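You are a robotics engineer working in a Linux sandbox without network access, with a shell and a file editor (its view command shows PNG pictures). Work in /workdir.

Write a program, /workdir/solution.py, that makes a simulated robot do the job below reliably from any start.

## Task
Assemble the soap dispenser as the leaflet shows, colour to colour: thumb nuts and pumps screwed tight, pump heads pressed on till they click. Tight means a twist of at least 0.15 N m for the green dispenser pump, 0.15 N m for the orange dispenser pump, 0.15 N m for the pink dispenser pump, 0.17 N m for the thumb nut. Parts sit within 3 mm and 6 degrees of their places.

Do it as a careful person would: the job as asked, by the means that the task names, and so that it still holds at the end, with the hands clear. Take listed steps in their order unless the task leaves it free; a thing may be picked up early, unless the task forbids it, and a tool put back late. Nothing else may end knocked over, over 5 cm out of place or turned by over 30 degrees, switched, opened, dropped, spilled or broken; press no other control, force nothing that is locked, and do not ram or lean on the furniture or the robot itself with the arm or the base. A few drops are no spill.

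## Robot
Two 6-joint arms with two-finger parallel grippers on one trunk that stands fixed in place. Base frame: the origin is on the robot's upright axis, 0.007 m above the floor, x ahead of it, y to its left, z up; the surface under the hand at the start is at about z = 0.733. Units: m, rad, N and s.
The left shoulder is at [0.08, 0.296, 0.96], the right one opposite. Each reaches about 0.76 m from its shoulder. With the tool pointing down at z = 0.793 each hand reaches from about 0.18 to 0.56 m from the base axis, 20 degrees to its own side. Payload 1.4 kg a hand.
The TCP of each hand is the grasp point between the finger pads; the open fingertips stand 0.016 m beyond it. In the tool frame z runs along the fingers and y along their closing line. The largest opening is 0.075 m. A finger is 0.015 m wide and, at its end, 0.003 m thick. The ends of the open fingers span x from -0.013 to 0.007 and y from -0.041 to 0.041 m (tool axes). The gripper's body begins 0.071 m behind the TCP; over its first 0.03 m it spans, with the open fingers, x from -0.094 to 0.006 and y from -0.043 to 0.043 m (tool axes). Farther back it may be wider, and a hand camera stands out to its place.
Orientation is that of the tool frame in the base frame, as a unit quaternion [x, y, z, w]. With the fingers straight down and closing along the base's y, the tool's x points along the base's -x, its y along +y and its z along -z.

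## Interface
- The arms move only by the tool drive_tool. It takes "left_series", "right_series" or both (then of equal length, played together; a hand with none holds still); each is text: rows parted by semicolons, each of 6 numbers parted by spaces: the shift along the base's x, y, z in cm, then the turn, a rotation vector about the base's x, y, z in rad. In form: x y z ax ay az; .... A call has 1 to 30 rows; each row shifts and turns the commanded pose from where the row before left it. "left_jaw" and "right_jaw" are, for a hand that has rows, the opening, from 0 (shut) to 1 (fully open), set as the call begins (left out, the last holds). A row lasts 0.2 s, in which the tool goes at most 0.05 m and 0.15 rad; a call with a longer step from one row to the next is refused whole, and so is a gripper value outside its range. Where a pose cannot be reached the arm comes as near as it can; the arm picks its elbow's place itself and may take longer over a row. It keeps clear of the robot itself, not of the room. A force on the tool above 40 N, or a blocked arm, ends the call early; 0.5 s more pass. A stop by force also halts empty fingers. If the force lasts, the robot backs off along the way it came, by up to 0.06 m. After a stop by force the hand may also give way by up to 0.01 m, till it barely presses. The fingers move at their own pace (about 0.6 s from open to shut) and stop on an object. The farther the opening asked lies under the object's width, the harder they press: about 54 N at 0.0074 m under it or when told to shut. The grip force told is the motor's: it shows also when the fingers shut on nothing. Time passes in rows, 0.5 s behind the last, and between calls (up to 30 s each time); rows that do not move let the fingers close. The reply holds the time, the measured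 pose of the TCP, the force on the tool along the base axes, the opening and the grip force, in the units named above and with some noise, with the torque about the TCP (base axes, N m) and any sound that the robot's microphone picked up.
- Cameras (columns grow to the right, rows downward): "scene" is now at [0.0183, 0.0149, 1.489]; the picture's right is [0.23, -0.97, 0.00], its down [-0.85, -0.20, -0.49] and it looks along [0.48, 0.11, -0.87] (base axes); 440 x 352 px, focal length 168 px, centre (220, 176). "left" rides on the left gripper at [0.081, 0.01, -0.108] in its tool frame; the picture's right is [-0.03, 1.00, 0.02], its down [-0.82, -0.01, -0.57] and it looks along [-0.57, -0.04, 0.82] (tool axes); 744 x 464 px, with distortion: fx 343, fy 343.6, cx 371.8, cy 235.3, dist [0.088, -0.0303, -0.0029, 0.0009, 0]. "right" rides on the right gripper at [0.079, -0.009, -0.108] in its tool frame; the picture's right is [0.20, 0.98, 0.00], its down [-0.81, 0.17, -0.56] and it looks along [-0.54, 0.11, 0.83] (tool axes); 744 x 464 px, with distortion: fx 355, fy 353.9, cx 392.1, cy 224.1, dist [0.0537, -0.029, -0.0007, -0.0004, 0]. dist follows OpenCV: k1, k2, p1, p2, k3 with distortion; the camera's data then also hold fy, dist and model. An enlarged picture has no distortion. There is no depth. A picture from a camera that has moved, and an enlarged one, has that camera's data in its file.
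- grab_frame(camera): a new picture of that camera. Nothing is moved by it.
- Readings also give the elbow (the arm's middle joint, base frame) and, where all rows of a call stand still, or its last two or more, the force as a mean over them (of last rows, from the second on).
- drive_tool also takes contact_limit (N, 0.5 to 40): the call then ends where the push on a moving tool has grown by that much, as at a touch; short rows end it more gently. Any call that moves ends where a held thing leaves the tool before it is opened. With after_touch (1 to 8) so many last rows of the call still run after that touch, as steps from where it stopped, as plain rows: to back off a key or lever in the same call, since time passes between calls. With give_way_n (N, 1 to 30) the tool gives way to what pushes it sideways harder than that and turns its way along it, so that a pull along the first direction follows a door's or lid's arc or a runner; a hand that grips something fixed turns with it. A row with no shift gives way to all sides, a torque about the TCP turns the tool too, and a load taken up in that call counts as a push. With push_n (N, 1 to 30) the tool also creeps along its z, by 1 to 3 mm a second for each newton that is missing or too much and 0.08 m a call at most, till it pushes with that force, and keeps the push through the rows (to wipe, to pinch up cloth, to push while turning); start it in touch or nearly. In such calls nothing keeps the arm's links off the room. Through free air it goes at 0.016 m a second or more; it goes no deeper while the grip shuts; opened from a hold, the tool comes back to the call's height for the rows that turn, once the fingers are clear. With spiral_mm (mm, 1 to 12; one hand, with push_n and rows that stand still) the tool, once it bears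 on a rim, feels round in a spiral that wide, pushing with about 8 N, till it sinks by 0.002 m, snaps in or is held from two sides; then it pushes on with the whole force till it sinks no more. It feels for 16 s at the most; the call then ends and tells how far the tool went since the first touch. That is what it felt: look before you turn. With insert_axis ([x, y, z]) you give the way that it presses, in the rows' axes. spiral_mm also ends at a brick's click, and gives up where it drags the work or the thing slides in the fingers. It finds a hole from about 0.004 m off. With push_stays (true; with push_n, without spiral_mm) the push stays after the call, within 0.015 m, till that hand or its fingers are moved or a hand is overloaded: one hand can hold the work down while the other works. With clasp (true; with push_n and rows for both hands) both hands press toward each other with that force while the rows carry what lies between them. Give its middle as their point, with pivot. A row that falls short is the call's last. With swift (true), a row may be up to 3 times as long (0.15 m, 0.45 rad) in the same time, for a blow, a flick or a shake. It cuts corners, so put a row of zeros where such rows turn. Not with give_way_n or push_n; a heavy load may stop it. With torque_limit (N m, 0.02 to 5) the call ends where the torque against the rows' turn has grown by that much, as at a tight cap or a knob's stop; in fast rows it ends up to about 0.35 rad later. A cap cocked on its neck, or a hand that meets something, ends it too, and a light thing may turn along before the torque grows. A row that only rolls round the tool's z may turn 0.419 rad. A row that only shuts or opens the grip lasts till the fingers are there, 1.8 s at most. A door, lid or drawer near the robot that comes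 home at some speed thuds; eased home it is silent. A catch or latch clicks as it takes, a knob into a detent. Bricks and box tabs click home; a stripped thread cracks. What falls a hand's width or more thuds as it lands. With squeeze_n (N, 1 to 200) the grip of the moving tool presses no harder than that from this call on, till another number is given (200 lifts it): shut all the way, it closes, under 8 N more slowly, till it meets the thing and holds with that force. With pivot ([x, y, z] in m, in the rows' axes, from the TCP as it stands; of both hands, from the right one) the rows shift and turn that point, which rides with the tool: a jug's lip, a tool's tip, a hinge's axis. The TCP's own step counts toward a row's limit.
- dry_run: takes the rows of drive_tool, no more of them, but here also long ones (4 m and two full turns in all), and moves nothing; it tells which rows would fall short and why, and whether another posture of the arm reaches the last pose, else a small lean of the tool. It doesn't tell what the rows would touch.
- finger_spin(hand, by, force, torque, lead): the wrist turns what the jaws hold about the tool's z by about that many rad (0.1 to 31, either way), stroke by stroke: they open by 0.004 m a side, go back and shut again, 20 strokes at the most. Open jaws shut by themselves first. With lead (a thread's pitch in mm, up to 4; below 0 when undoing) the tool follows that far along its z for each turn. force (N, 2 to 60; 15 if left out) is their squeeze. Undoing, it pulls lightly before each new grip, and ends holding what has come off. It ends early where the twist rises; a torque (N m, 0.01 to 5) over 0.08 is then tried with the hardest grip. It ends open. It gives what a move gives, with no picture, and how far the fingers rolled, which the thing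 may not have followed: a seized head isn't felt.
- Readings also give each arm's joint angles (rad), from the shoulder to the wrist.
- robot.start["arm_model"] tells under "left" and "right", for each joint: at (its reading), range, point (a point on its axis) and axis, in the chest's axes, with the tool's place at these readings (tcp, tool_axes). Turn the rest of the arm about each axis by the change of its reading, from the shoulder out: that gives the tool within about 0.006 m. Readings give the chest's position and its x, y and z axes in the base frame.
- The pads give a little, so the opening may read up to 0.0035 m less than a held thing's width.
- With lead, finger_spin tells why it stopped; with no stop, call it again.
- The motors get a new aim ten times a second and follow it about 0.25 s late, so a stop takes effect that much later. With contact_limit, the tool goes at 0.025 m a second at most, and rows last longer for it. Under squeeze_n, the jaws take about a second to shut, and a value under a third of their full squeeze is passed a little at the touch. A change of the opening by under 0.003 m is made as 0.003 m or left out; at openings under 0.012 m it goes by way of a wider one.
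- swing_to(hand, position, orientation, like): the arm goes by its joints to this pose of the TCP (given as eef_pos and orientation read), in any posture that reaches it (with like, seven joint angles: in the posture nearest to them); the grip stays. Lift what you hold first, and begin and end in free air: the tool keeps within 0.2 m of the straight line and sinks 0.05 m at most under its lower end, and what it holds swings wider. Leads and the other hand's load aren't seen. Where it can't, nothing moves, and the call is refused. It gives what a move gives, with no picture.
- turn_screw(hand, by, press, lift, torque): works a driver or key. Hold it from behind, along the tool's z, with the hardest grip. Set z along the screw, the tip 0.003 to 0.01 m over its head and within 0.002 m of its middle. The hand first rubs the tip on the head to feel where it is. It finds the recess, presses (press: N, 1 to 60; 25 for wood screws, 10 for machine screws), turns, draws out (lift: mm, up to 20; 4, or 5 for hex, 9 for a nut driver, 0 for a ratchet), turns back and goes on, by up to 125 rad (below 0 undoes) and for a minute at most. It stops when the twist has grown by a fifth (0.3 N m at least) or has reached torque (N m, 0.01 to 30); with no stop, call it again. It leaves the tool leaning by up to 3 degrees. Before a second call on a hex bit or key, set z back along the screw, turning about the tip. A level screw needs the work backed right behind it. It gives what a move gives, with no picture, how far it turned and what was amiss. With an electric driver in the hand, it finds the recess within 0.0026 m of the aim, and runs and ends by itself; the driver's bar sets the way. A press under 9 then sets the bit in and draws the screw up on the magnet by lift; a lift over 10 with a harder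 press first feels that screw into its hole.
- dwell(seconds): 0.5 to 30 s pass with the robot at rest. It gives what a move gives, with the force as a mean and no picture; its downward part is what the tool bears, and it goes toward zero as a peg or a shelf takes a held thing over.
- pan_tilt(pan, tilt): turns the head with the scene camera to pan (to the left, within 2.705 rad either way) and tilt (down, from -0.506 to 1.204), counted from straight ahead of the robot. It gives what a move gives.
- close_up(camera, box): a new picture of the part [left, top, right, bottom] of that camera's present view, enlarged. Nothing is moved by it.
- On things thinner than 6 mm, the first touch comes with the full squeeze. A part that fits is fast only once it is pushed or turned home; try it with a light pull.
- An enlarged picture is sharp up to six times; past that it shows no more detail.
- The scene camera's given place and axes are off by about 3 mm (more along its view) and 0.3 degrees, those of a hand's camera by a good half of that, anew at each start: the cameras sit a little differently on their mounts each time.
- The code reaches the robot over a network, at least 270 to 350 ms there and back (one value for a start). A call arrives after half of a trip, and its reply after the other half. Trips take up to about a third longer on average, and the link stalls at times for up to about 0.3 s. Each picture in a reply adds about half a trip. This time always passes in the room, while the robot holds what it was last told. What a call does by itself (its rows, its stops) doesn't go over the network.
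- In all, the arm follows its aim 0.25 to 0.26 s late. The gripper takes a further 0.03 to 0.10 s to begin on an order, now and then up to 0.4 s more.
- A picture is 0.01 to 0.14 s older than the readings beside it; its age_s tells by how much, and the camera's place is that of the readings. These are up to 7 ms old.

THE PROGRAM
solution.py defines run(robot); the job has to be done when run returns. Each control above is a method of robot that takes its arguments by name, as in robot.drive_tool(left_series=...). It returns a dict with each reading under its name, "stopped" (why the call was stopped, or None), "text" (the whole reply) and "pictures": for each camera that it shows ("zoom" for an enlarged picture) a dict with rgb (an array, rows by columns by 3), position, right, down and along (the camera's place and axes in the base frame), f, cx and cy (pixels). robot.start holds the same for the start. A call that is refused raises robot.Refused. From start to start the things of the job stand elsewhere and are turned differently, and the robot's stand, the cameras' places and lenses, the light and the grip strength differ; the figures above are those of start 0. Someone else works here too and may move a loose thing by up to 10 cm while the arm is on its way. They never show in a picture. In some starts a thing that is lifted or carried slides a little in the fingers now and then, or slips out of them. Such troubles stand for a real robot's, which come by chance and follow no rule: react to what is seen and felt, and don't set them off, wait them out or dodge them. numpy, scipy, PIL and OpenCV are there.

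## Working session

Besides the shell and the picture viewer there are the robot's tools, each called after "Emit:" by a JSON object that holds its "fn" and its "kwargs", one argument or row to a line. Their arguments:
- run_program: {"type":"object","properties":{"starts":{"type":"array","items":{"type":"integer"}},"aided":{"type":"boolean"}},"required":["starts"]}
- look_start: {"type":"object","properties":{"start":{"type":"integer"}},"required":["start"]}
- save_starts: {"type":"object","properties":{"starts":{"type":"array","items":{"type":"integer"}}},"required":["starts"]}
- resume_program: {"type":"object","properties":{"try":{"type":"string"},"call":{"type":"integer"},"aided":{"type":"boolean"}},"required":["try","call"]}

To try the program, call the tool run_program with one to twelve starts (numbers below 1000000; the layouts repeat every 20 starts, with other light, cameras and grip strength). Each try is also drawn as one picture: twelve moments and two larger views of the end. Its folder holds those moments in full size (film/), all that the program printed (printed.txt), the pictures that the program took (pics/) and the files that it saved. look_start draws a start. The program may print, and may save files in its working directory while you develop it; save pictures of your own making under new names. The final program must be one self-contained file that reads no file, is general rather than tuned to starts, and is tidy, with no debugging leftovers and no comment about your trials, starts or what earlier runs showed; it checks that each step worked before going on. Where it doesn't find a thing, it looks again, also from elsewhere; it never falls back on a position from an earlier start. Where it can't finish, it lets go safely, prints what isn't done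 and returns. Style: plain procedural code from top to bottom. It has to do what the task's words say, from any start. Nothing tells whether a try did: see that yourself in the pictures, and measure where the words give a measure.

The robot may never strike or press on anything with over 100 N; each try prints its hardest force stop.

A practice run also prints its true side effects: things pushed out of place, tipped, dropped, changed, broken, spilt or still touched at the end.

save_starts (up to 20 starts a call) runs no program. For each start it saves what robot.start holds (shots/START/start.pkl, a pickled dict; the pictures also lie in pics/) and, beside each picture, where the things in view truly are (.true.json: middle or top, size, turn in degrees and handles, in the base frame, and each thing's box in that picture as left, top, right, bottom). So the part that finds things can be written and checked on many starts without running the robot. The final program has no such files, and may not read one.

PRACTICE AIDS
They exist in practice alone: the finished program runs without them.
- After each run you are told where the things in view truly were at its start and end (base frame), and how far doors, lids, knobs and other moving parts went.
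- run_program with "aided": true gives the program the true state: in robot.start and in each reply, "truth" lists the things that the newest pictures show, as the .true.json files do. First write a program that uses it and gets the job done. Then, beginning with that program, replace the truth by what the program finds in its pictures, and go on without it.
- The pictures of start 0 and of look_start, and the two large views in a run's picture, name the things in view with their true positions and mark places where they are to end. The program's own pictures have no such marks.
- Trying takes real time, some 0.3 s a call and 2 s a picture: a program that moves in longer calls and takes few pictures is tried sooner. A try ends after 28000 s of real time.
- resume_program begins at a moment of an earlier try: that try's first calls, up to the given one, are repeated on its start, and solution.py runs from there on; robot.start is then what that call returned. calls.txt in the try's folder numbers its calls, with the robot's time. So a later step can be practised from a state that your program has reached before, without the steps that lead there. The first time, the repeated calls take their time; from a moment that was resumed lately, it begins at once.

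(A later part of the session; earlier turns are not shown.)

```bash
cd /workdir; cat src/a_kin.py src/b_model.py
```

```text
import itertools

import cv2
import numpy as np
from scipy.spatial.transform import Rotation

HANDS = ("left", "right")
UP = np.array([0.0, 0.0, 1.0])


# ---------------------------------------------------------------- geometry

def unit(v):
    v = np.asarray(v, float)
    return v / (np.linalg.norm(v, axis=-1, keepdims=True) + 1e-12)


def rot(v):
    return cv2.Rodrigues(np.asarray(v, float))[0]


def rotvec(R):
    return Rotation.from_matrix(R).as_rotvec()


def pose(p=(0, 0, 0), R=None):
    T = np.eye(4)
    T[:3, 3] = p
    if R is not None:
        T[:3, :3] = R
    return T


def inv(T):
    return pose(-T[:3, :3].T @ T[:3, 3], T[:3, :3].T)


def apply(T, p):
    return np.asarray(p, float) @ T[:3, :3].T + T[:3, 3]


def spin(angle):
    return pose(R=rot(UP * angle))


def shifted(T, d):
    T = np.array(T)
    T[..., :3, 3] += d
    return T


def nudged(T, d):
    """T shifted by d[:3] and turned about its own origin by d[3:], both in the outer axes."""
    return pose(T[:3, 3] + d[:3], rot(d[3:6]) @ T[:3, :3])


def gap(A, B):
    """The nudge that takes pose A to pose B."""
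    return np.r_[B[:3, 3] - A[:3, 3], rotvec(B[:3, :3] @ A[:3, :3].T)]


def wrap(a):
    return (a + np.pi) % (2 * np.pi) - np.pi


def tool_axes(heading, lean):
    """Fingers closing level, leaning from straight down toward the heading."""
    return rot(UP * heading) @ rot([0, np.pi - lean, 0])


# ---------------------------------------------------------------- kinematics

JOINT_AXIS = (2, 1, 1, 1, 2, 0)
LINKS = np.array([[0.02, 0, 0], [0, 0, 0.264], [0.245, 0, 0.06], [0.074, 0, 0], [0, 0, 0], [0.1663, 0, -0.044]])
FLANGE = np.array([[0.0, 0, 1], [0, 1, 0], [-1, 0, 0]])
JOINT_LOW = np.array([-2.5, -1.536, -1.536, -1.536, -1.536, -2.059])
JOINT_HIGH = np.array([2.5, 2.059, 1.483, 1.536, 1.536, 2.059])
JOINT_ZERO = np.array([0, 0, np.pi / 2, 0, np.pi / 2, 0])
JOINT_SIGN = {"left": np.array([-1, 1, 1, 1, 1, -1]), "right": np.array([1, 1, 1, 1, -1, 1])}
ARM_BASE = {"left": np.array([0.06, 0.3, 0.96]), "right": np.array([0.06, -0.3, 0.96])}


def chain(hand, q):
    """Joint places, joint axes and tool pose for joint angles of any batch shape."""
    q = np.asarray(q, float)
    batch = q.shape[:-1]
    R = np.broadcast_to(np.eye(3), batch + (3, 3))
    p = np.broadcast_to(ARM_BASE[hand], batch + (3,))
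    places, axes = [], []
    for j, k in enumerate(JOINT_AXIS):
        places.append(p)
        axes.append(R[..., k])
        a, b = (k + 1) % 3, (k + 2) % 3
        M = np.zeros(batch + (3, 3))
        M[..., k, k] = 1
        M[..., a, a] = M[..., b, b] = np.cos(q[..., j])
        M[..., b, a] = np.sin(q[..., j])
        M[..., a, b] = -M[..., b, a]
        R = R @ M
        p = p + R @ LINKS[j]
    T = np.zeros(batch + (4, 4))
    T[..., :3, :3], T[..., :3, 3], T[..., 3, 3] = R @ FLANGE, p, 1
    return np.stack(places, -2), np.stack(axes, -2), T


def fk(hand, q):
    return chain(hand, q)[2]


def jacobian(hand, q):
    places, axes, T = chain(hand, q)
    return np.r_[np.cross(axes, T[:3, 3] - places).T, axes.T]


def ik(hand, T):
    """Joint angles for tool poses, and how far (rad) they stay from limits and from a stretched arm."""
    R = T[..., :3, :3] @ FLANGE.T
    w = T[..., :3, 3] - R @ LINKS[5] - ARM_BASE[hand]
    q1 = np.arctan2(w[..., 1], w[..., 0])
    c, s = np.cos(q1)[..., None], np.sin(q1)[..., None]
    ahead, side = c * R[..., 0, :] + s * R[..., 1, :], c * R[..., 1, :] - s * R[..., 0, :]
    q5 = np.arcsin(np.clip(side[..., 0], -1, 1))
    q6 = np.arctan2(-side[..., 2], side[..., 1])
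    pitch = np.arctan2(-R[..., 2, 0], ahead[..., 0])
    r = np.hypot(w[..., 0], w[..., 1]) - LINKS[0, 0] - LINKS[3, 0] * np.cos(pitch)
    h = w[..., 2] + LINKS[3, 0] * np.sin(pitch)
    upper, fore = LINKS[1, 2], np.linalg.norm(LINKS[2])
    cos_bend = (r * r + h * h - upper ** 2 - fore ** 2) / (2 * upper * fore)
    bend = np.arccos(np.clip(cos_bend, -1, 1))
    q2 = np.arctan2(r, h) - np.arctan2(fore * np.sin(bend), upper + fore * np.cos(bend))
    q3 = bend - np.arctan2(LINKS[2, 0], LINKS[2, 2])
    q = np.stack([q1, q2, q3, wrap(pitch - q2 - q3), q5, q6], -1)
    room = np.minimum(q - JOINT_LOW, JOINT_HIGH - q).min(-1)
    return q, np.minimum(room, np.where(cos_bend < 1, bend, 1 - cos_bend) - 0.25)


# ---------------------------------------------------------------- the kit

ANY, WOOD, BROWN, DESK, BLACK, STEEL, CHROME, WHITE, GREEN, ORANGE, PINK = range(11)
COLOURS = {GREEN: "green", ORANGE: "orange", PINK: "pink"}
PAINT = np.array([[80, 70, 50], [112, 72, 32], [75, 42, 18], [50, 70, 55], [22, 19, 16], [105, 92, 72],
                  [95, 82, 65], [175, 158, 135], [38, 95, 45], [160, 66, 20], [160, 80, 80]], float)
BOX, ROD, HOLE = range(3)
POCKET_PITCH, POST_X, FLOOR_Z, SHOULDER_Z, STUD_Z, RACK_X, RACK_Z, DESK_Z = 66, 120, 3.5, 83.8, 101.5, 220, 53.8, -12.5
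RACK_HOLES = (-135, -55, 25)

# The world frame stands on the board under the holder's middle: x along the holder, y to the leaflet.
WORLD = {"size": 1.0, "parts": []}


def box(paint, x, y, z, rounding=0.0):
    ends = np.array([x, y, z], float)
    return [BOX, paint, *ends.mean(1), *np.abs(ends[:, 1] - ends[:, 0]) / 2, rounding]


def rod(paint, x, y, z, radius, rounding=0.0, kind=ROD):
    return [kind, paint, x, y, (z[0] + z[1]) / 2, radius, radius, (z[1] - z[0]) / 2, rounding]


def span(middle, half):
    return middle - half, middle + half


def kit(millimetres):
    """Metres at this kit's size for millimetres of the drawing."""
    return np.asarray(millimetres, float) * WORLD["size"] / 1000


def solids(rows):
    rows = np.array(rows, float)
    return np.c_[rows[:, :2], kit(rows[:, 2:])]


def part_shape(kind, paint):
    """A part's solids; z runs up from its seat and its front faces -y."""
    if kind == "bottle":
        return solids([box(paint, span(0, 23), span(0, 19), (0, 79.8), 4.1), rod(paint, 0, 0, (79.8, 99.7), 10.05, 0.7),
                       box(WHITE, span(0, 17.1), (-19.3, -19), (27.7, 61.4)),
                       box(WHITE, span(0, 17.1), (19, 19.3), (27.7, 61.4)), rod(paint, 0, 0, (5, 99.7), 6.8, kind=HOLE)])
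    if kind == "bar":
        return solids([box(BLACK, span(0, 135), span(0, 17), (0, 7.9))]
                      + [rod(BLACK, i * POCKET_PITCH, 0, (0, 7.9), 11.6, kind=HOLE) for i in (-1, 0, 1)]
                      + [rod(BLACK, x, 0, (0, 7.9), 4, kind=HOLE) for x in (-POST_X, POST_X)])
    if kind == "nut":
        return solids([rod(CHROME, 0, 0, (0, 13.4), 11.9, 1.0), rod(BLACK, 0, 0, (0, 11), 3.6, kind=HOLE)])
    if kind == "pump":
        return solids([rod(paint, 0, 0, (0, 15.1), 15, 0.7), rod(WHITE, 0, 0, (-43.7, 0), 2.6),
                       rod(WHITE, 0, 0, (15.1, 22.3), 6.5), rod(WHITE, 0, 0, (22.3, 33.8), 4, 0.5)])
    return solids([rod(paint, 0, 0, (0, 18.8), 11), rod(paint, 0, 0, (20.6, 21), 9),
                   box(paint, span(0, 4), (-28, -6), (12.9, 19.7), 1.8), rod(paint, 0, 0, (0, 12), 5.2, kind=HOLE)])


def new_part(kind, paint):
    shape = part_shape(kind, paint)
    solid = shape[shape[:, 0] != HOLE]
    outline = np.concatenate([contour(solid, np.full(3, side), 0.002)[0] for side in (1.0, -1.0)])
    return {"kind": kind, "paint": paint, "name": (COLOURS.get(paint, "") + " " + kind).strip(), "shape": shape,
            "outline": outline, "middle": shape[0, 2:5], "T": None, "landmark": False, "fitted": False}


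def middle_of(part):
    return apply(part["T"], part["middle"])


def resting_poses(part):
    """The ways in which a part can lie on a level top with its middle over the origin, the upright one first."""
    side, flipped = rot([np.pi / 2, 0, 0]), rot([np.pi, 0, 0])
    attitudes = {"bottle": [np.eye(3), side, side @ rot(UP * np.pi / 2)], "bar": [np.eye(3), side],
                 "nut": [np.eye(3), side, flipped], "pump": [side],
                 "head": [np.eye(3), side @ rot(UP * 1.3), side @ rot(UP * -1.3), flipped]}[part["kind"]]
    return [pose(-np.r_[(R @ part["middle"])[:2], (part["outline"] @ R[2]).min()], R) for R in attitudes]


def board_shape(order):
    """The desk, the board and all that is fixed to it; order gives the pockets' colours from the left."""
    rows = [box(WOOD, span(0, 288.8), (-203.9, 93.9), (DESK_Z, 0)), box(DESK, (-560, 400), (-220, 140), (-30, DESK_Z)),
            box(STEEL, span(0, 134.6), span(0, 28), (0, FLOOR_Z)), box(BROWN, (200, 240), (-169.7, 60), (45.8, RACK_Z)),
            box(BROWN, (200, 240), (-169.7, -162.1), (0, 45.8)), box(BROWN, (200, 240), (52.4, 60), (0, 45.8))]
    for s in (-1, 1):
        rows += [rod(CHROME, s * POST_X, 0, (FLOOR_Z, SHOULDER_Z), 6), rod(CHROME, s * POST_X, 0, (SHOULDER_Z, STUD_Z), 2.8),
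                 box(BROWN, span(0, 99.7), (s * 28, s * 40.4), (0, FLOOR_Z)),
                 box(BROWN, (s * 134.6, s * 147.3), span(0, 19.9), (0, FLOOR_Z)),
                 box(BROWN, span(s * 97, 2.6), (-116.6, -73.1), (0, 11.7))]
        rows += [rod(STEEL, s * x, y, (FLOOR_Z, 3.8), 2.9) for x, y in ((72, 34.5), (72, -34.5), (141.7, 0))]
    for i, colour in zip((-1, 0, 1), order):
        x = i * POCKET_PITCH
        rows += [box(colour, span(x, 19), span(0, 15), (FLOOR_Z, 3.7)), box(colour, span(x, 21.1), (-22.9, -22.6), (7.3, 20)),
                 rod(BROWN, 60 * i - 60, -159.8, (0, 6.9), 3.1)]
        for s in (-1, 1):
            rows += [box(BLACK, span(x, 26.6), (s * 22.6, s * 20), (FLOOR_Z, 23.4)),
                     box(BLACK, (x + s * 26.6, x + s * 24), span(0, 22.6), (FLOOR_Z, 23.4))]
    return solids(rows)


def bodies():
    return [WORLD["board"]] + [p for p in WORLD["parts"] if p["T"] is not None]


def index_of(part):
    return next(i for i, b in enumerate(bodies()) if b is part)
```

```bash
cd /workdir; cat src/e_plan.py
```

```text
# ---------------------------------------------------------------- choosing grasps

HEADINGS = np.arange(24) * np.pi / 12
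ALL_ROUND, LENGTHWISE, CROSSWISE = slice(None), slice(0, None, 12), slice(6, None, 12)
# Where a part can be gripped: width, x, lowest and highest z (mm), the headings that fit, and a handicap.
GRIP_ZONES = {"bottle": [(20.1, 0, 82, 99, ALL_ROUND, 0), (38.6, 0, 52, 74, LENGTHWISE, 0.6), (46, 0, 52, 74, CROSSWISE, 0.6)],
              "bar": [(34, x, -0.5, 8.4, LENGTHWISE, abs(x) / 50) for x in (-101, -36, -31, 31, 36, 101)],
              "nut": [(23.8, 0, 0.5, 13, ALL_ROUND, 0)],
              "pump": [(30, 0, 0.5, 14.5, ALL_ROUND, 0), (8, 0, 23, 33, ALL_ROUND, 2.5)],
              "head": [(22, 0, 0.5, 18.5, ALL_ROUND, 0)]}
TILT_THAT_RIGHTS_ITSELF = {"nut": 0.55, "head": 0.36}
JAW_ROOM, LIFT, REGRASP = 0.016, 0.035, 2.5
GRASPS = {}


def blade_depth(points):
    """How far points in the tool frame lie inside a finger's outline, seen along the closing line."""
    x, z = points[..., 0], points[..., 2]
    return np.minimum(np.minimum(0.0065 - x, 0.016 - z), 0.74 * (x + 0.004) + 0.67 * (0.016 - z))


def grasp_table(part):
    """Tool poses in the part's frame by (style, heading), with each one's cost and each style's width."""
    if part["kind"] not in GRASPS:
        poses, costs, widths = [], [], []
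        turns = np.array([spin(a) for a in HEADINGS])
        for width, x, low, high, headings, handicap in GRIP_ZONES[part["kind"]]:
            line = kit(np.linspace([x, 0, low], [x, 0, high], 20))
            for lean, across, along in itertools.product(range(-18, 18), (-7, -3, 1, 5), (1, 5, 8, 11)):
                G = pose(line.mean(0)) @ turns @ pose(R=tool_axes(0, lean * np.pi / 18)) @ pose([-across / 1e3, 0, -along / 1e3])
                touch = np.clip(blade_depth(apply(inv(G[0]), line)) / 0.004, 0, 1).mean() * (high - low)
                points = (part["outline"] - G[:, None, :3, 3]) @ G[:, :3, :3]
                snag = np.where(np.abs(points[..., 1]) > kit(width / 2 + 0.5), blade_depth(points), -1).max(1)
                cost = np.full(24, np.inf)
                cost[headings] = np.where(snag < -0.0015, np.clip(1 + snag / 0.004, 0, 1) * 2, np.inf)[headings]
                cost[points[..., 2].min(1) < -0.045] = np.inf
                if touch > 4 and np.isfinite(cost).any():
                    poses.append(G)
                    costs.append(cost + handicap + (6 / touch) ** 2)
                    widths.append(kit(width))
        GRASPS[part["kind"]] = np.array(poses), np.array(costs, np.float32), np.array(widths)
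    return GRASPS[part["kind"]]


def hovering(T):
    return shifted(T @ pose([0, 0, -0.032]), 0.02 * UP)


def reach_costs(hand, T, opening, lift, things):
    """How awkward it is to put the open hand at each pose and lift it from there; infinite where it can't be."""
    cost = np.full(len(T), np.inf, np.float32)
    at = np.flatnonzero((T[:, 2, 2] < -0.15) & (np.abs(T[:, 2, 1]) < 0.4))
    q, room = solve(hand, T[at])
    at, q, room = at[room > 0.02], q[room > 0.02], room[room > 0.02]
    (lifted, hover), more = solve(hand, np.array([shifted(T[at], lift * UP), hovering(T[at])]))
    room = np.minimum(room, more.min(0) + 0.02)
    points, radii = arm_balls(hand, q, opening)
    tips = radii < 0.0069
    clear = np.minimum(distances(things, points[:, tips], radii[tips], 0.005),
                       distances(things, points[:, ~tips], radii[~tips] + 0.002, 0.005))
    points, radii = arm_balls(hand, lifted, opening)
    clear = np.minimum(clear, distances(things, points[:, radii > 0.017], radii[radii > 0.017] + 0.002, 0.005))
    clear = np.min([clear] + [trunk_room(hand, angles) for angles in (q, lifted, hover)], 0)
    awkward = 2 * np.clip(1 - room / 0.3, 0, 1) ** 2 + 2.5 * (1 - clear / 0.005) ** 2 + 0.6 * (1 + T[at, 2, 2])
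    cost[at] = np.where((room > 0.02) & (clear > 0.0008), awkward + 6 * T[at, 2, 1] ** 2, np.inf)
    return cost


def view_blocked(eyes, part, P):
    """How much (0 to 1) other things stand between camera places and the part at P."""
    sight = np.linspace(apply(P, part["outline"].mean(0)), eyes, 16, axis=1)[:, 2:]
    return np.clip(1 - distances(obstacles(part), sight, 0.0, 0.01) / 0.01, 0, 1)


def set_down(part, P, G):
    """Tool poses that lay the part at P with grasps G, tilting it a little where that spares the hand a steep lean."""
    T = P @ G
    lean = np.arctan2(-T[:, 2, 0], -T[:, 2, 2])
    most = TILT_THAT_RIGHTS_ITSELF.get(part["kind"], 0) * (1 if abs(P[2, 2]) > 0.5 else 0.6)
    R = Rotation.from_rotvec(T[:, :3, 1] * np.clip(lean - np.clip(lean, -0.35, 0.65), -most, most)[:, None]).as_matrix()
    outline = part["outline"] @ P[:3, :3].T
    T[:, :3, 3] -= P[:3, 3]
    T[:, :3] = R @ T[:, :3]
    return shifted(T, P[:3, 3] + UP * (outline[:, 2].min() - (R[:, 2] @ outline.T).min(1))[:, None])


def placement_costs(part, P, lift, laying=False):
    """Reach costs by (hand, style, heading) with the part at P."""
    G, own, widths = grasp_table(part)
    costs, things = np.full((2,) + own.shape, np.inf, np.float32), obstacles(part)
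    for width in np.unique(widths):
        chosen = (widths == width)[:, None] & (np.isfinite(own) | (abs(P[2, 2]) > 0.99)) & ((P @ G)[..., 2, 2] < 0.1)
        if chosen.any():
            T = set_down(part, P, G[chosen]) if laying else P @ G[chosen]
            for h, hand in enumerate(HANDS):
                costs[h][chosen] = reach_costs(hand, T, width + JAW_ROOM, lift, things)
    return costs


def free_spots(part):
    """A few clear places on the board, spread over the reach of both arms."""
    grid = kit([[x, y, 0] for x in range(-255, 170, 10) for y in range(-170, 60, 10)])
    radius = np.linalg.norm(part["outline"] - part["middle"], axis=1).max()
    raised = [dict(t, shape=t["shape"][apply(t["T"], t["shape"][:, 2:5])[:, 2] > 0]) for t in obstacles(part)]
    clear = distances(raised, grid[:, None] + 0.004 * UP, 0.0, radius + 0.03) - radius
    spots = []
    for wish in kit([[-215, -110], [-150, -150], [-35, -115], [35, -125], [145, -150]]):
        best = np.argmax(np.where(clear > 0.004, 2.5 * clear - np.linalg.norm(grid[:, :2] - wish, axis=1), -9))
        if clear[best] > 0.004 and all(np.linalg.norm(grid[best] - s) > 0.03 for s in spots):
            spots.append(grid[best])
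    return spots


def rack_seats():
    return [pose(kit([RACK_X, y, RACK_Z])) for y in RACK_HOLES]


def lift_from(part, P):
    """How far a part has to rise to come free."""
    return float(kit(44)) + 0.012 if part["kind"] == "pump" and P[2, 2] > 0.8 else LIFT


def stopovers(part):
    """Poses at which the part can be set down for another grasp, with the costs of putting and of taking it."""
    if part["kind"] == "pump" and part["T"][2, 2] > 0.8:
        taken = [middle_of(p) for p in bodies()[1:] if p is not part]
        places = [P for P in rack_seats() if np.linalg.norm(taken - P[:3, 3], axis=1).min() > 0.035]
    elif part["kind"] == "bar":
        places = [pose(kit([0, -95, 11.7])) @ spin(a) for a in (0, np.pi)]
    else:
        attitudes = [P for P in resting_poses(part) if P[2, 2] > part["T"][2, 2] - 0.6]
        places = [shifted(P, spot) for spot in free_spots(part) for P in attitudes]
    found = []
    for P in places:
        standing = abs(P[2, 2]) > 0.99 and part["kind"] != "bar"
        axis = apply(P, part["middle"])
        for turn in range(1) if part["kind"] == "bar" else range(0, 24, 1 if standing else 2):
            Q = P @ spin(HEADINGS[turn]) if standing else pose(axis) @ spin(HEADINGS[turn]) @ pose(-axis) @ P
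            if standing and turn:
                found.append((Q, *(np.roll(c, -1, -1) for c in found[-1][1:])))
            else:
                take = placement_costs(part, Q, lift_from(part, Q))
                tilts = part["kind"] in TILT_THAT_RIGHTS_ITSELF and part["T"][2, 2] < 0.9
                found.append((Q, placement_costs(part, Q, LIFT, True) if tilts else take, take))
    return found


def plan_move(part, seats, rise, whim):
    """The next hand, grasp, width and place on the cheapest way to one of the seats, and whether it is a seat."""
    G, own, widths = grasp_table(part)
    own = own + whim * np.random.default_rng(int(whim * 1e3)).random(own.shape, np.float32)
    first = placement_costs(part, part["T"], lift_from(part, part["T"])) + own
    for costs, hand in zip(first, HANDS):
        able = np.isfinite(costs)
        costs[able] += 3 * view_blocked((hovering(part["T"] @ G[able]) @ ARM[hand]["mount"])[:, :3, 3], part, part["T"])
    places, onward = [], []
    for seat in seats:
        put = placement_costs(part, seat, rise)
        for turn in range(0, 24, {"nut": 1, "pump": 1, "head": 24}.get(part["kind"], 12)):
            places.append(seat @ spin(HEADINGS[turn]))
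            onward.append(np.roll(put, -turn, -1))
    count, best = len(places), np.min(onward, 0)
    if (first + best).min() > min(first.min() + best.min() + REGRASP + 1.5, 99):
        between, direct = stopovers(part), best
        for _ in range(4):
            left = [REGRASP + (take + own + best).min() for _, _, take in between]
            best = direct
            for (_, put, _), rest in zip(between, left):
                best = np.minimum(best, put + rest)
        places += [stop[0] for stop in between]
        onward += [put + rest for (_, put, _), rest in zip(between, left)]
    choice = np.unravel_index((first + best).argmin(), best.shape)
    trace("plan", part["name"], first[choice], own[choice[1:]], best[choice])
    if not np.isfinite((first + best)[choice]):
        return None
    target = int(np.argmin([c[choice] for c in onward]))
    return HANDS[choice[0]], G[choice[1:]], widths[choice[1]], places[target], target < count


def plan_strokes(part, seat, rise):
    """The hand, grasp, first heading and sweep that turn a part on its thread with the longest sure strokes."""
    G, own, widths = grasp_table(part)
    costs = placement_costs(part, seat, rise) + np.where(widths == widths[0], own[:, 0], np.inf)[:, None]
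    best, worst = (np.inf,), costs
    for steps in range(1, 15):
        worst = np.maximum(worst, np.roll(costs, steps, -1))
        h, style, start = np.unravel_index(worst.argmin(), worst.shape)
        best = min(best, (worst.min() - 2.5 * np.log(steps), h, style, start, steps))
    if np.isfinite(best[0]):
        return HANDS[best[1]], G[best[2], best[3]], widths[0], HEADINGS[best[4]]
    return None
```

```bash
cd /workdir; wc runs/014_*/trace.txt; grep -v '^[0-9]* [0-9/]* locate' runs/014_start16/trace.txt | cut -c1-230 | head -70
```

```text
  291  5135 25302 runs/014_start0/trace.txt
  196  3114 15183 runs/014_start11/trace.txt
  136  2439 12332 runs/014_start16/trace.txt
  623 10688 52817 total
24 62/45 plan orange bottle 0.66 0.62 0.04
24 62/45 do orange bottle left True lean 20.
28 69/50 seen orange bottle n=352 found=0.63 sc=0.27 [-0.2 1.7 -0. ][-0. 0. -0.7] at [-249.7 87.1 47.9] yaw 135 tilt 0.0 TRUE [-249.5 85.4 48. ] yaw 136 tilt 0
31 72/53 seen orange bottle n=347 found=0.58 sc=0.27 [ 0.8 -0.3 -0.1][-0. 0. 0.3] at [-248.9 86.8 47.8] yaw 136 tilt 0.0 TRUE [-249.5 85.4 48. ] yaw 136 tilt 0
32 75/54 slid [ 0.4 -0.2 0.7][ 0.1 -0. 0.1]
32 75/54 settle left 0 0.83
33 76/57 grip 17.7 19.33 [-1.7 0.8 0.1][-0. 0. 0.2]
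36 78/61 held orange bottle n=277 found=0.71 sc=0.34 [-1. -0.1 -0.6][-0.6 -1.7 -0.8] at [-248.9 86.2 82.4] yaw 136 tilt 1.8 TRUE [-249.5 85.4 82. ] yaw 136 tilt 0
41 87/73 held orange bottle n=177 found=0.51 sc=0.21 [-0.5 0.7 -0.3][-1. -0.1 -1.4] at [-1.4 1.7 87.1] yaw 2 tilt 0.7 TRUE [ 0.5 2.2 86. ] yaw -1 tilt 2
44 90/77 held orange bottle n=180 found=0.68 sc=0.29 [ 0.4 -0. 0.3][0.3 0.1 0.4] at [-2.1 -1. 75. ] yaw -0 tilt 0.5 TRUE [ 0.8 -0.6 73. ] yaw -2 tilt 2
47 94/81 settle left 3 0.75
48 96/85 lower 0 [-1.1 -0.2 9.2][-0.1 0.1 0.1] F [3.4 2.9 1.2] [-0.33 0.41 -0.03] dq [ -5. -10. 15. -19. 1. -1.] open 17.4 grip 58.
53 104/95 plan pink bottle 0.74 0.6 0.14
53 104/95 do pink bottle left True lean 40.
57 107/99 seen pink bottle n=254 found=0.71 sc=0.34 [-0.1 0.1 -0. ][-0. -0. -0.] at [59.2 84.8 47.9] yaw -151 tilt 0.0 TRUE [59.3 84.7 48. ] yaw -151 tilt 0
60 110/102 seen pink bottle n=301 found=0.69 sc=0.33 [ 0.6 -0.4 -0.2][-0. -0. 0.1] at [59.7 84.4 47.8] yaw -151 tilt 0.0 TRUE [59.3 84.7 48. ] yaw -151 tilt 0
61 113/103 slid [ 1.3 -0.2 3. ][ 0.1 -0.2 -0.3]
65 117/105 settle left 4 1.42
66 118/107 grip 17.7 19.33 [-0.6 -0.6 -0.7][-0. 0.3 0.2]
68 120/111 held pink bottle n=205 found=0.70 sc=0.37 [-0.7 0. 1. ][-1.3 -0.6 -1.3] at [58.3 83.2 76.1] yaw -149 tilt 0.4 TRUE [58. 83.2 77. ] yaw -151 tilt 1
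72 126/119 held pink bottle n=192 found=0.68 sc=0.39 [ 1.1 -0.1 -1.2][0.3 0.8 0.5] at [61. -0.1 83.5] yaw 179 tilt 1.4 TRUE [61.7 0.4 84. ] yaw 178 tilt 1
74 128/121 held pink bottle n=186 found=0.69 sc=0.38 [ 0.2 -0.1 -0. ][0. 0.1 0. ] at [62. -0.6 74.8] yaw 180 tilt 0.8 TRUE [63.2 -0.9 75. ] yaw 179 tilt 1
76 131/123 settle left 2 0.73
77 133/126 lower 0 [-1.6 -0.1 8.3][ 0.1 0.3 -0. ] F [2.7 0.9 1.8] [-0.16 0.34 0.02] dq [ 5. 15. 14. -20. -10. 3.] open 17.7 grip 59.1
82 140/136 plan bar 1.09 1.08 0.05
82 140/136 do bar left True lean 10.
86 147/141 seen bar n=230 found=0.59 sc=0.36 [-1.1 0.2 -0.2][-0. 0. -0.1] at [ 13.2 -82.3 15.6] yaw 7 tilt 0.0 TRUE [ 14.3 -82.5 16. ] yaw 7 tilt 0
88 149/143 seen bar n=229 found=0.63 sc=0.37 [ 0.2 0.2 -0.1][-0. 0. -0.] at [ 13.3 -82.2 15.5] yaw 7 tilt 0.1 TRUE [ 14.3 -82.5 16. ] yaw 7 tilt 0
89 152/144 slid [1.1 0.7 0.9][ 0. -0.1 0. ]
90 153/145 settle left 1 0.59
91 154/148 grip 31.6 32.71 [-0.6 -0.4 -1.2][-0.2 0.1 -0.1]
92 156/150 SAID stopped in row 5 (left hand): the held thing left the tool; the commanded pose is now the measured one
93 156/151 held bar n=73 found=0.18 sc=0.05 [-0.1 0.1 -0.1][ 0. -0.4 0.6] at [ 14.1 -82.4 51.3] yaw 6 tilt 0.1 TRUE [ 10.2 -84.3 16. ] yaw 7 tilt 0
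97 162/155 held bar n=75 found=0.13 sc=0.05 [-0.6 -0. -1. ][ 0. -2.4 1.1] at [ 3.1 0.9 117.2] yaw -1 tilt 2.8 TRUE [ 10.2 -84.3 16. ] yaw 7 tilt 0
99 164/157 held bar n=79 found=0.32 sc=0.09 [0.7 0.4 0. ][-0.1 -1. 0.7] at [ -0.3 -0.1 110. ] yaw -1 tilt 1.4 TRUE [ 10.2 -84.3 16. ] yaw 7 tilt 0
103 169/159 settle left 4 0.80
104 172/160 lower 0 [-0.8 -0.5 1.2][-0.2 0.2 0.3] F [-6.7 -4.4 0. ] [ 0.02 -0.11 0.13] dq [-5. 10. -0. -2. 9. -1.] open 0.0 grip 45.7
110 178/167 seen bar n=106 found=0.34 sc=0.13 [ 0. -0.3 -1.5][ 0. -0.2 -1.7] at [ 0. -0.3 82.9] yaw -2 tilt 0.2 TRUE [ 10.2 -84.3 16. ] yaw 7 tilt 0
110 178/167 STATE bar
110 178/167 plan pink pump 1.15 0.89 0.21
110 178/167 do pink pump right True lean 50.
115 190/175 seen pink pump n=236 found=0.72 sc=0.35 [-0.4 0.1 0.3][0. 0. 0.] at [211.5 -52.3 47.6] yaw -161 tilt 0.0 TRUE [211.9 -52.4 48. ] yaw -161 tilt 0
118 194/179 seen pink pump n=249 found=0.72 sc=0.33 [-0.2 0.2 0.1][-0. 0. 0.] at [211.2 -52.2 47.7] yaw -161 tilt 0.0 TRUE [211.9 -52.4 48. ] yaw -161 tilt 0
119 197/181 slid [4.7 6. 6.6][1.1 0.3 0.4]
127 205/189 settle right 7 13.93
128 207/192 grip 6.4 28.86 [ 3.8 11. 13. ][ 1.4 -0.3 0.5]
129 208/195 SAID stopped in row 5 (right hand): the held thing left the tool; the commanded pose is now the measured one
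131 208/196 held pink pump n=198 found=0.34 sc=0.11 [ 1.8 -0.7 1.7][ 0.9 -0.2 -1.1] at [218.5 -44.3 79. ] yaw -160 tilt 1.0 TRUE [209.2 -54.1 48. ] yaw -176 tilt 0
135 214/201 held pink pump n=216 found=0.22 sc=0.07 [-1.6 -0.4 -0.4][ 0.3 -1.1 -0.4] at [ 62. 1.1 159. ] yaw 150 tilt 1.7 TRUE [209.2 -54.1 48. ] yaw -176 tilt 0
138 217/204 held pink pump n=218 found=0.21 sc=0.07 [ 1.2 -0.3 0.2][ 0.1 0.3 -0.2] at [ 63.1 0.6 143.3] yaw 150 tilt 0.5 TRUE [209.2 -54.1 48. ] yaw -176 tilt 0
140 220/205 settle right 2 0.32
141 222/207 lower 0 [-0.1 -0.2 34.5][-0. -0.2 -0. ] F [-1.1 -3. -0.1] [ 0.19 -0.09 -0.03] dq [-6. 13. -1. 1. 10. 6.] open 0.0 grip 40.7
145 225/210 held pink pump n=170 found=0.18 sc=0.06 [1.3 0.5 0.8][-0.1 -0.7 0.2] at [62.6 -0.2 97.6] yaw 150 tilt 1.1 TRUE [209.2 -54.1 48. ] yaw -176 tilt 0
149 230/213 settle right 4 0.89
150 232/214 lower 0 [-0.4 -0.4 5.6][ 0.2 -0.3 0. ] F [-1.8 -3.5 -0.8] [ 0.15 -0.08 -0.03] dq [ -7. 21. -17. 12. 12. 8.] open 0.0 grip 41.
151 234/215 lower 0 [-0.6 1.8 1.4][ 0.8 -0.1 -0.1] F [-0.1 0.8 -0.1] [-0.02 -0. 0.04] dq [ 4. -5. -1. 8. -6. 4.] open 0.0 grip 41.3
152 236/217 pushed [-1.1 -8.1 -8.5][-1.6 -0. 0. ] F [-0.8 2.2 3.4] [-0.14 -0. -0.03] dq [-1. 28. 8. 31. 6. 0.] open 0.0 grip 41.1
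152 236/217 STATE pumppink
153 236/218 now TRUE [209.2 -54.1 48. ] yaw -176 tilt 0
154 238/222 first [-3.2 -9.3 -9.6][ -1.6 0.1 -17. ] F [ 1.9 -7.7 3.5] [0.19 0.06 0.08] dq [ 5. 59. -29. 78. 14. 8.] open 0.0 grip 41.1
155 238/223 now TRUE [209.2 -54.1 48. ] yaw -176 tilt 0
161 244/237 seen pink pump n=153 found=0.15 sc=0.06 [-0. 0.2 2.2][-0.1 0. 0. ] at [63.5 0.2 77.3] yaw 0 tilt 0.1 TRUE [209.2 -54.1 48. ] yaw -176 tilt 0
161 244/237 sweep left 105. lean 40.
166 258/247 seen pink pump n=124 found=0.10 sc=0.04 [ 0.4 -0.5 -4.6][ 0. -0. -0.] at [63.9 -0.3 72.7] yaw -0 tilt 0.0 TRUE [209.2 -54.1 48. ] yaw -176 tilt 0
168 263/250 at [3.2 2.3 6. ][ 0.1 -0.2 -0.5]
170 266/251 settle left 2 2.25
172 269/258 SAID stopped in row 2 (left hand): the torque grew by the amount asked; the commanded pose is now the measured one
172 269/258 turn [ 1.5 0.1 -6.9][-0.2 -0.1 -5.8] F [-2.6 -0.7 -2.3] [-0.01 -0.11 -0.2 ] dq [-1. 2. -1. 3. -1. 1.] open 18.0 grip 29.
173 269/260 now TRUE [209.2 -54.1 48. ] yaw -176 tilt 0
176 274/272 M 0.15 [ 2. 0.2 -5.6][-0.2 -0.1 -5.9] F [-0.6 -0.2 0. ] [-0. 0.02 -0.06] dq [-3. -1. 5. -5. -5. 12.] open 18.0 grip 59.8
```

```bash
cd /workdir; grep -n -E '^(11[0-9]|12[0-9]) ' runs/014_start16/trace.txt | cut -c1-200; sed -n 108,132p runs/014_start16/calls.txt | cut -c1-260; ls runs/014_start16/pics | head -100 | tr '\n' ' '; ls runs/014_start16/film
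```

```text
63:110 178/167 locate left n=471 found=0.74 far=0.7 [-0.3 -0.4 -0.4][-0.1 0.1 0. ]
64:110 178/167 seen bar n=106 found=0.34 sc=0.13 [ 0. -0.3 -1.5][ 0. -0.2 -1.7] at [ 0. -0.3 82.9] yaw -2 tilt 0.2 TRUE [ 10.2 -84.3 16. ] yaw 7 tilt 0
65:110 178/167 STATE bar
66:110 178/167 plan pink pump 1.15 0.89 0.21
67:110 178/167 do pink pump right True lean 50.
68:114 190/175 locate right n=1219 found=0.63 far=0.8 [ 1.1 -0.3 -0.5][0. 0.1 0. ]
69:115 190/175 seen pink pump n=236 found=0.72 sc=0.35 [-0.4 0.1 0.3][0. 0. 0.] at [211.5 -52.3 47.6] yaw -161 tilt 0.0 TRUE [211.9 -52.4 48. ] yaw -161 tilt 0
70:117 194/178 locate right n=1030 found=0.55 far=0.8 [ 0.3 -0.2 -0.1][-0.1 -0.1 -0.1]
71:118 194/179 seen pink pump n=249 found=0.72 sc=0.33 [-0.2 0.2 0.1][-0. 0. 0.] at [211.2 -52.2 47.7] yaw -161 tilt 0.0 TRUE [211.9 -52.4 48. ] yaw -161 tilt 0
72:119 197/181 slid [4.7 6. 6.6][1.1 0.3 0.4]
73:127 205/189 settle right 7 13.93
74:128 207/192 grip 6.4 28.86 [ 3.8 11. 13. ][ 1.4 -0.3 0.5]
75:129 208/195 SAID stopped in row 5 (right hand): the held thing left the tool; the commanded pose is now the measured one
108 176.8 s drive_tool
109 178.3 s drive_tool
110 178.6 s close_up
111 183.9 s drive_tool
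112 185.2 s drive_tool
113 190.2 s drive_tool
114 190.6 s close_up
115 191.2 s close_up
116 193.8 s drive_tool
117 194.1 s close_up
118 194.7 s close_up
119 196.7 s drive_tool
120 197.8 s drive_tool
121 198.8 s drive_tool
122 199.9 s drive_tool
123 201.0 s drive_tool
124 202.2 s drive_tool
125 203.2 s drive_tool
126 204.3 s drive_tool
127 205.3 s drive_tool
128 206.8 s drive_tool
129 208.4 s drive_tool
130 208.8 s close_up
131 209.3 s close_up
132 212.2 s drive_tool
000_left.json 000_left.png 000_right.json 000_right.png 000_scene.json 000_scene.png 004_zoom.json 004_zoom.png 007_zoom.json 007_zoom.png 010_zoom.json 010_zoom.png 012_zoom.json 012_zoom.png 015_zoom.json 015_zoom.png 022_zoom.json 022_zoom.png 025_zoom.json 025_zoom.png 027_zoom.json 027_zoom.png 030_zoom.json 030_zoom.png 033_zoom.json 033_zoom.png 037_zoom.json 037_zoom.png 038_zoom.json 038_zoom.png 040_zoom.json 040_zoom.png 041_zoom.json 041_zoom.png 046_zoom.json 046_zoom.png 047_zoom.json 047_zoom.png 053_zoom.json 053_zoom.png 054_zoom.json 054_zoom.png 056_zoom.json 056_zoom.png 057_zoom.json 057_zoom.png 072_zoom.json 072_zoom.png 073_zoom.json 073_zoom.png 075_zoom.json 075_zoom.png 076_zoom.json 076_zoom.png 086_zoom.json 086_zoom.png 091_zoom.json 091_zoom.png 093_zoom.json 093_zoom.png 107_zoom.json 107_zoom.png 109_zoom.json 109_zoom.png 115_zoom.json 115_zoom.png 120_zoom.json 120_zoom.png 122_zoom.json 122_zoom.png 135_zoom.json 135_zoom.png 140_zoom.json 140_zoom.png 141_zoom.json 141_zoom.png 143_zoom.json 143_zoom.png 144_zoom.json 144_zoom.png 157_zoom.json 157_zoom.png 158_zoom.json 158_zoom.png 162_zoom.json 162_zoom.png 163_zoom.json 163_zoom.png 165_zoom.json 165_zoom.png 166_zoom.json 166_zoom.png 173_zoom.json 173_zoom.png 174_zoom.json 174_zoom.png 183_zoom.json 183_zoom.png 185_zoom.json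 185_zoom.png 00_0s.png
01_22s.png
02_50s.png
03_69s.png
04_87s.png
05_111s.png
06_133s.png
07_169s.png
08_201s.png
09_236s.png
10_295s.png
11_333s.png
```

```bash
cd /workdir; grep -v '^[0-9]* [0-9/]* locate' runs/014_start0/trace.txt | cut -c1-200 | sed -n '36,135p'
```

```text
104 179/169 lower 0 [2.5 0.4 6.9][ 0.1 -0.5 -0.1] F [7.2 0.9 1.4] [-0.11 0.11 0.05] dq [ -4. -14. 18. -8. 6. 5.] open 34.0 grip 53.8
110 186/180 seen bar n=150 found=0.75 sc=0.48 [ 1.5 0.2 -0.2][-0. 0.2 -0.3] at [ 1.5 0.2 89.5] yaw 180 tilt 0.2 TRUE [ 0.7 -0.8 90. ] yaw -180 tilt 0
110 186/180 STATE bar
110 186/180 plan pink pump 1.09 0.91 0.14
110 186/180 do pink pump right True lean 40.
115 197/189 seen pink pump n=267 found=0.76 sc=0.48 [1.8 0.5 0.5][0. 0. 0.] at [ 224.6 -138.4 51.1] yaw 78 tilt 0.0 TRUE [ 222.8 -138.9 51. ] yaw 78 tilt 0
118 200/192 seen pink pump n=270 found=0.70 sc=0.34 [ 0. -0.5 -0.1][ 0. -0. 0.] at [ 224.6 -138.9 51.1] yaw 78 tilt 0.0 TRUE [ 222.8 -138.9 51. ] yaw 78 tilt 0
119 203/193 slid [-0.1 0.4 1. ][0.1 0.1 0.1]
119 203/193 settle right 0 1.05
120 204/194 grip 29.5 30.67 [-0. 0.5 0.5][0.1 0.1 0.1]
123 207/199 held pink pump n=266 found=0.67 sc=0.38 [-0.2 0.4 0.7][-0.1 -1.3 0.1] at [ 224.1 -139.1 103.1] yaw 78 tilt 0.7 TRUE [ 222.8 -138.9 103. ] yaw 78 tilt 1
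127 212/207 held pink pump n=267 found=0.65 sc=0.25 [-0. -0.1 0.4][ 0. 0.5 -0. ] at [ 67.6 5. 159.4] yaw 45 tilt 1.1 TRUE [ 67.7 4.5 159. ] yaw 45 tilt 1
130 215/211 held pink pump n=256 found=0.66 sc=0.26 [ 0.4 -0.1 0.3][ 0.1 1.2 -0. ] at [ 67.2 -2.2 140.9] yaw 45 tilt 1.9 TRUE [ 67.2 -2.6 141. ] yaw 45 tilt 1
132 218/214 settle right 2 0.81
133 220/216 lower 0 [-0.9 -2.6 32.5][-1.1 0.4 0.1] F [0.6 3.3 0.1] [-0.21 0.11 -0.02] dq [ 6. -24. 10. -17. -15. -2.] open 29.5 grip 53.7
137 223/221 held pink pump n=200 found=0.62 sc=0.23 [-0.4 0.1 0.4][ 0.1 0.4 -0.1] at [ 66.9 0.3 101.5] yaw 45 tilt 0.6 TRUE [ 66.6 -0.4 102. ] yaw 46 tilt 0
140 228/228 settle right 3 0.86
141 229/232 lower 0 [0.9 2.2 5.6][ 0.4 -0.9 -0.3] F [-0.3 1.9 6.2] [-0.23 0.05 0.03] dq [ 0. 11. 19. -9. 12. -0.] open 29.5 grip 54.4
142 231/236 pushed [0.7 1.5 4.9][ 0.3 -0.9 -0.2] F [ 0.4 -0. 4.1] [0.01 0.03 0. ] dq [-1. 28. 16. 45. 12. -1.] open 29.5 grip 54.7
142 231/236 STATE pumppink
143 231/237 now TRUE [68.1 0.9 97. ] yaw 45 tilt 0
144 233/242 first [0. 2.5 4.3][ 0.1 -1.1 -17.2] F [ 0.9 -7.9 1.8] [0.29 0.08 0.06] dq [ 2. 30. 23. 37. 18. 5.] open 29.5 grip 53.7
145 233/243 now TRUE [67.4 0.3 97. ] yaw 28 tilt 0
151 239/252 seen pink pump n=251 found=0.72 sc=0.37 [0.5 0.7 2. ][-0.1 -0.1 0. ] at [68. 0.7 96.4] yaw 0 tilt 0.1 TRUE [68. -0.5 97. ] yaw 28 tilt 0
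151 239/252 sweep left 150. lean 40.
158 255/265 seen pink pump n=247 found=0.67 sc=0.25 [ 0.3 -0.3 0.2][0.4 0.1 0. ] at [68.3 0.5 96.6] yaw 0 tilt 0.3 TRUE [68. -0.5 97. ] yaw 28 tilt 0
160 260/268 at [ 1. -0.5 0.7][ 0.1 -0.3 -0. ]
160 260/268 settle left 0 1.31
162 265/284 turn [0.4 0.3 4.6][ 0.1 0.2 -149.7] F [1.5 0.8 0.4] [-0.04 0.04 0.05] dq [ 6. 27. -15. 28. 5. 14.] open 29.6 grip 30.
163 265/286 now TRUE [66.6 -0.4 95. ] yaw -122 tilt 0
165 270/292 at [-0.7 -0.2 1.6][ 0.1 -0.2 0.1]
165 270/292 settle left 0 1.76
167 274/307 turn [ 0.2 -0.5 3.2][ -0.1 -0. -150. ] F [-5. -5. 0.7] [ 0.1 -0.17 0.07] dq [ 6. 22. -8. 19. 8. 6.] open 29.6 grip 29.8
168 274/308 now TRUE [67.4 0.3 94. ] yaw 88 tilt 0
170 279/313 at [-0.2 -0.2 1.8][ 0.1 -0.2 0.1]
170 279/313 settle left 0 1.80
172 284/327 turn [ 0.1 -0.3 2.7][ 0.  0.2 -149.8] F [-4.5 -4.2 -0.1] [ 0.1 -0.18 0.07] dq [ 7. 28. -17. 27. 5. 12.] open 29.6 grip 29.3
173 284/328 now TRUE [66.6 -0.4 93. ] yaw -61 tilt 0
175 289/334 at [-0.6 1.1 1. ][-0.2 -0.1 0.2]
175 289/334 settle left 0 1.60
177 293/349 turn [ 0.2 -0.5 1.5][ 0. -0.1 -149.9] F [-4. -3.9 0. ] [ 0.09 -0.09 0.07] dq [ 5. 26. -15. 26. 9. 9.] open 29.6 grip 29.7
178 293/351 now TRUE [66.6 -0.4 92. ] yaw 149 tilt 0
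180 298/356 at [-0.5 0.1 2.1][ 0. 0.1 -0. ]
180 298/356 settle left 0 2.16
182 303/370 turn [ 0.2 -0.3 0.7][ -0.  0.2 -150. ] F [-4.6 -3.2 0.3] [ 0.1 -0.16 0.07] dq [ 6. 24. -11. 22. 6. 7.] open 29.6 grip 29.6
183 303/372 now TRUE [68. -0.5 90. ] yaw -1 tilt 0
185 308/378 at [-1. 0.8 2. ][-0.1 0.1 0.2]
185 308/378 settle left 0 2.36
187 312/392 SAID stopped in row 9 (left hand): the torque grew by the amount asked; the commanded pose is now the measured one
187 312/392 turn [-0.2 -0.2 0.8][ -0.8 -0.3 -114.8] F [0.4 1.1 3.9] [ 0.02 0.03 -0.09] dq [-1. 4. -2. 0. 0. 1.] open 28.9 grip 31.
188 312/393 now TRUE [67.4 0.3 90. ] yaw -99 tilt 0
191 317/406 M 0.15 [-0.2 -0.2 1.2][ -0.5 -0.4 -114.9] F [1.5 1.3 1.4] [-0.07 0.09 -0.02] dq [-2. 2. -3. 3. -4. 10.] open 28.7 grip 52.5
192 317/408 now TRUE [67.4 0.3 90. ] yaw -99 tilt 0
194 321/416 M 0.30 [-0.1 -0.2 1.2][ -0.4 -0.4 -114.9] F [2.6 0.3 1.2] [-0.09 0.14 0.04] dq [ -4. 3. -3. 4. -11. 21.] open 28.7 grip 52.5
195 321/418 now TRUE [67.4 0.3 90. ] yaw -99 tilt 0
197 324/427 M 0.45 [ 0. -0.5 1.3][ -0.3 -0.4 -115.1] F [2.6 1.3 1.8] [-0.05 0.16 0.07] dq [ -5. 2. -3. 3. -16. 29.] open 28.7 grip 52.6
198 324/428 now TRUE [67.4 0.3 90. ] yaw -100 tilt 0
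200 327/437 M 0.60 [-0.1 -0.6 1.2][ -0.2 -0.4 -115.4] F [ 0.7 -0.2 0.9] [-0.02 0.05 0.19] dq [ -7. 3. -4. 3. -22. 35.] open 28.7 grip 52.8
201 327/439 now TRUE [67.4 0.3 90. ] yaw -100 tilt 0
203 331/447 M 0.80 [-0.1 -0.9 1.1][ 0. -0.4 -115.7] F [1.9 1.4 1.3] [-0.09 0.18 0.23] dq [ -9. 4. -7. 7. -28. 44.] open 28.7 grip 52.3
204 331/449 now TRUE [67.3 -1.2 90. ] yaw -100 tilt 0
206 334/458 M 1.00 [ 0. -1.1 1.3][ 0.3 -0.4 -116.3] F [0.9 0.4 0.5] [-0.1 0.16 0.29] dq [-12. 4. -7. 5. -34. 49.] open 28.7 grip 52.6
207 334/459 now TRUE [67.3 -1.2 90. ] yaw -101 tilt 0
209 337/468 M 1.30 [ 0.3 -2.2 1.4][ 0.8 -0.4 -117.4] F [0.7 1. 0.7] [-0.08 0.21 0.34] dq [-15. 4. -8. 3. -39. 52.] open 28.7 grip 52.6
210 337/469 now TRUE [67.9 -1.9 90. ] yaw -102 tilt 1
212 341/479 M 1.60 [ 0.3 -2.7 1.4][ 1.2 -0.4 -118.3] F [0.4 1.2 0.7] [-0.13 0.21 0.4 ] dq [-18. 4. -8. 1. -48. 59.] open 28.7 grip 53.
213 341/480 now TRUE [67.2 -2.6 90. ] yaw -102 tilt 1
215 344/490 M 2.00 [ 0.5 -3.7 1.5][ 2. -0.3 -119.6] F [-1.1 2.1 2.1] [-0.14 0.22 0.47] dq [-22. 6. -12. 3. -58. 65.] open 28.7 grip 52.5
216 344/491 now TRUE [67.2 -2.6 90. ] yaw -103 tilt 1
224 353/505 seen pink pump n=260 found=0.73 sc=0.44 [-0.6 0. -0.4][-0.1 -0.4 -0. ] at [67. 0. 89.7] yaw -0 tilt 0.4 TRUE [67.3 -1.2 90. ] yaw -103 tilt 0
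224 353/505 STATE pumpedpink
224 353/505 plan pink head 0.65 0.62 0.04
224 353/505 do pink head left True lean 20.
230 363/513 seen pink head n=247 found=0.72 sc=0.41 [1.6 0.2 0.2][-0. 0. 0.6] at [ 74. -212.5 11. ] yaw 15 tilt 0.0 TRUE [ 72.3 -212.7 11. ] yaw 14 tilt 0
233 367/516 seen pink head n=259 found=0.64 sc=0.30 [0. 0. 0.1][-0. 0. -0.1] at [ 74. -212.5 11.1] yaw 15 tilt 0.0 TRUE [ 72.3 -212.7 11. ] yaw 14 tilt 0
234 370/518 slid [0.3 1.4 1.6][0.2 0.5 0.5]
236 372/519 settle left 2 1.33
237 373/521 grip 21.1 22.49 [ 1.1 0.6 -0.4][-0.1 0.2 0.4]
240 375/527 held pink head n=184 found=0.75 sc=0.36 [ 0.6 -0.1 0.1][0.5 0.3 0.9] at [ 72.5 -212.1 43.9] yaw 14 tilt 0.8 TRUE [ 70.9 -212.6 44. ] yaw 13 tilt 1
244 381/537 held pink head n=182 found=0.69 sc=0.36 [ 0. 0. -0.][ 0.1 0.1 -0.2] at [ 65.3 -7.1 149. ] yaw 0 tilt 0.8 TRUE [ 64.7 -7.4 149. ] yaw 0 tilt 1
247 383/545 held pink head n=181 found=0.70 sc=0.34 [ 0. -0.1 0.1][0.1 0. 0. ] at [ 66.8 -7.1 148.2] yaw 0 tilt 0.4 TRUE [ 66.1 -7.5 149. ] yaw 0 tilt 1
251 388/557 settle left 4 0.62
252 390/563 lower 0 [0.4 0.5 8.5][0.1 0.2 0.1] F [ 3.9 -0.1 3.2] [-0.03 0.1 -0.01] dq [ -4. -19. 32. -28. 3. 6.] open 21.1 grip 53.5
253 390/564 now TRUE [ 67.4 -9. 138. ] yaw 0 tilt 1
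253 390/564 STATE headpink
254 392/570 press 3 [-0.1 0.5 8.5][0.1 0.3 0.1] F [-1.5 -1.5 0.5] [ 0.06 -0.09 0.03] dq [-2. 16. 13. 2. -5. 0.] open 21.1 grip 54.3
255 392/572 now TRUE [ 66.8 -8.2 138. ] yaw 0 tilt 1
256 394/578 press 8 [-0.6 0.1 3.9][-0.1 0.7 0.3] F [-2.2 -0.6 4.4] [ 0.01 -0.08 0.02] dq [-1. 37. 27. 17. -5. 4.] open 21.1 grip 53.9
257 394/579 now TRUE [ 66.7 -9.6 135. ] yaw 0 tilt 1
258 396/585 press 14 [-0.8 -0.1 1.6][-0.2 1. 0.4] F [ 0.4 -0.5 10. ] [ 0.05 -0.05 -0. ] dq [ -0. 65. 51. 26. -13. 7.] open 21.1 grip 54.1
259 396/587 now TRUE [ 66.7 -9.6 133. ] yaw 0 tilt 1
260 398/593 SAID heard: snap
260 398/593 press 20 [-1.7 -0.5 -4.2][-0.4 1.5 0.5] F [-0.7 0.5 16.4] [-0.05 -0.16 0.05] dq [ -2. 91. 67. 43. -17. 6.] open 21.1 grip 54.2
261 398/595 now TRUE [ 66.7 -9.6 128. ] yaw 0 tilt 1
262 400/601 press 26 [-3. -0.8 -5.1][-0.5 1.9 0.5] F [-3.7 -0.5 19.9] [-0.03 -0.28 0.01] dq [ -1. 123. 90. 47. -23. 7.] open 21.1 grip 54.4
263 400/603 now TRUE [ 66.7 -9.6 128. ] yaw 0 tilt 1
264 402/608 press 31 [-4.7 -1.2 -7.3][-0.6 2.4 0.5] F [ 0. 0.4 24.1] [ 0.01 -0.12 0.04] dq [ -1. 149. 104. 55. -28. 6.] open 21.1 grip 54.2
265 402/610 now TRUE [ 66.7 -9.6 128. ] yaw 0 tilt 0
266 404/617 eased [-0.3 -0.3 -2. ][-0.4 1.3 0.6] F [-2.4 -1. -1.9] [ 0.06 -0.08 -0.01] dq [ 1. 5. 12. 3. -0. 3.] open 21.1 grip 53.8
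267 406/622 pulled [ 0.6 -0.1 4.5][-0.3 1.1 0.6] F [-8. -2.1 -3.7] [ 0.05 -0.3 -0.02] dq [ 1. -24. 12. -28. 3. 1.] open 21.1 grip 53.7
```

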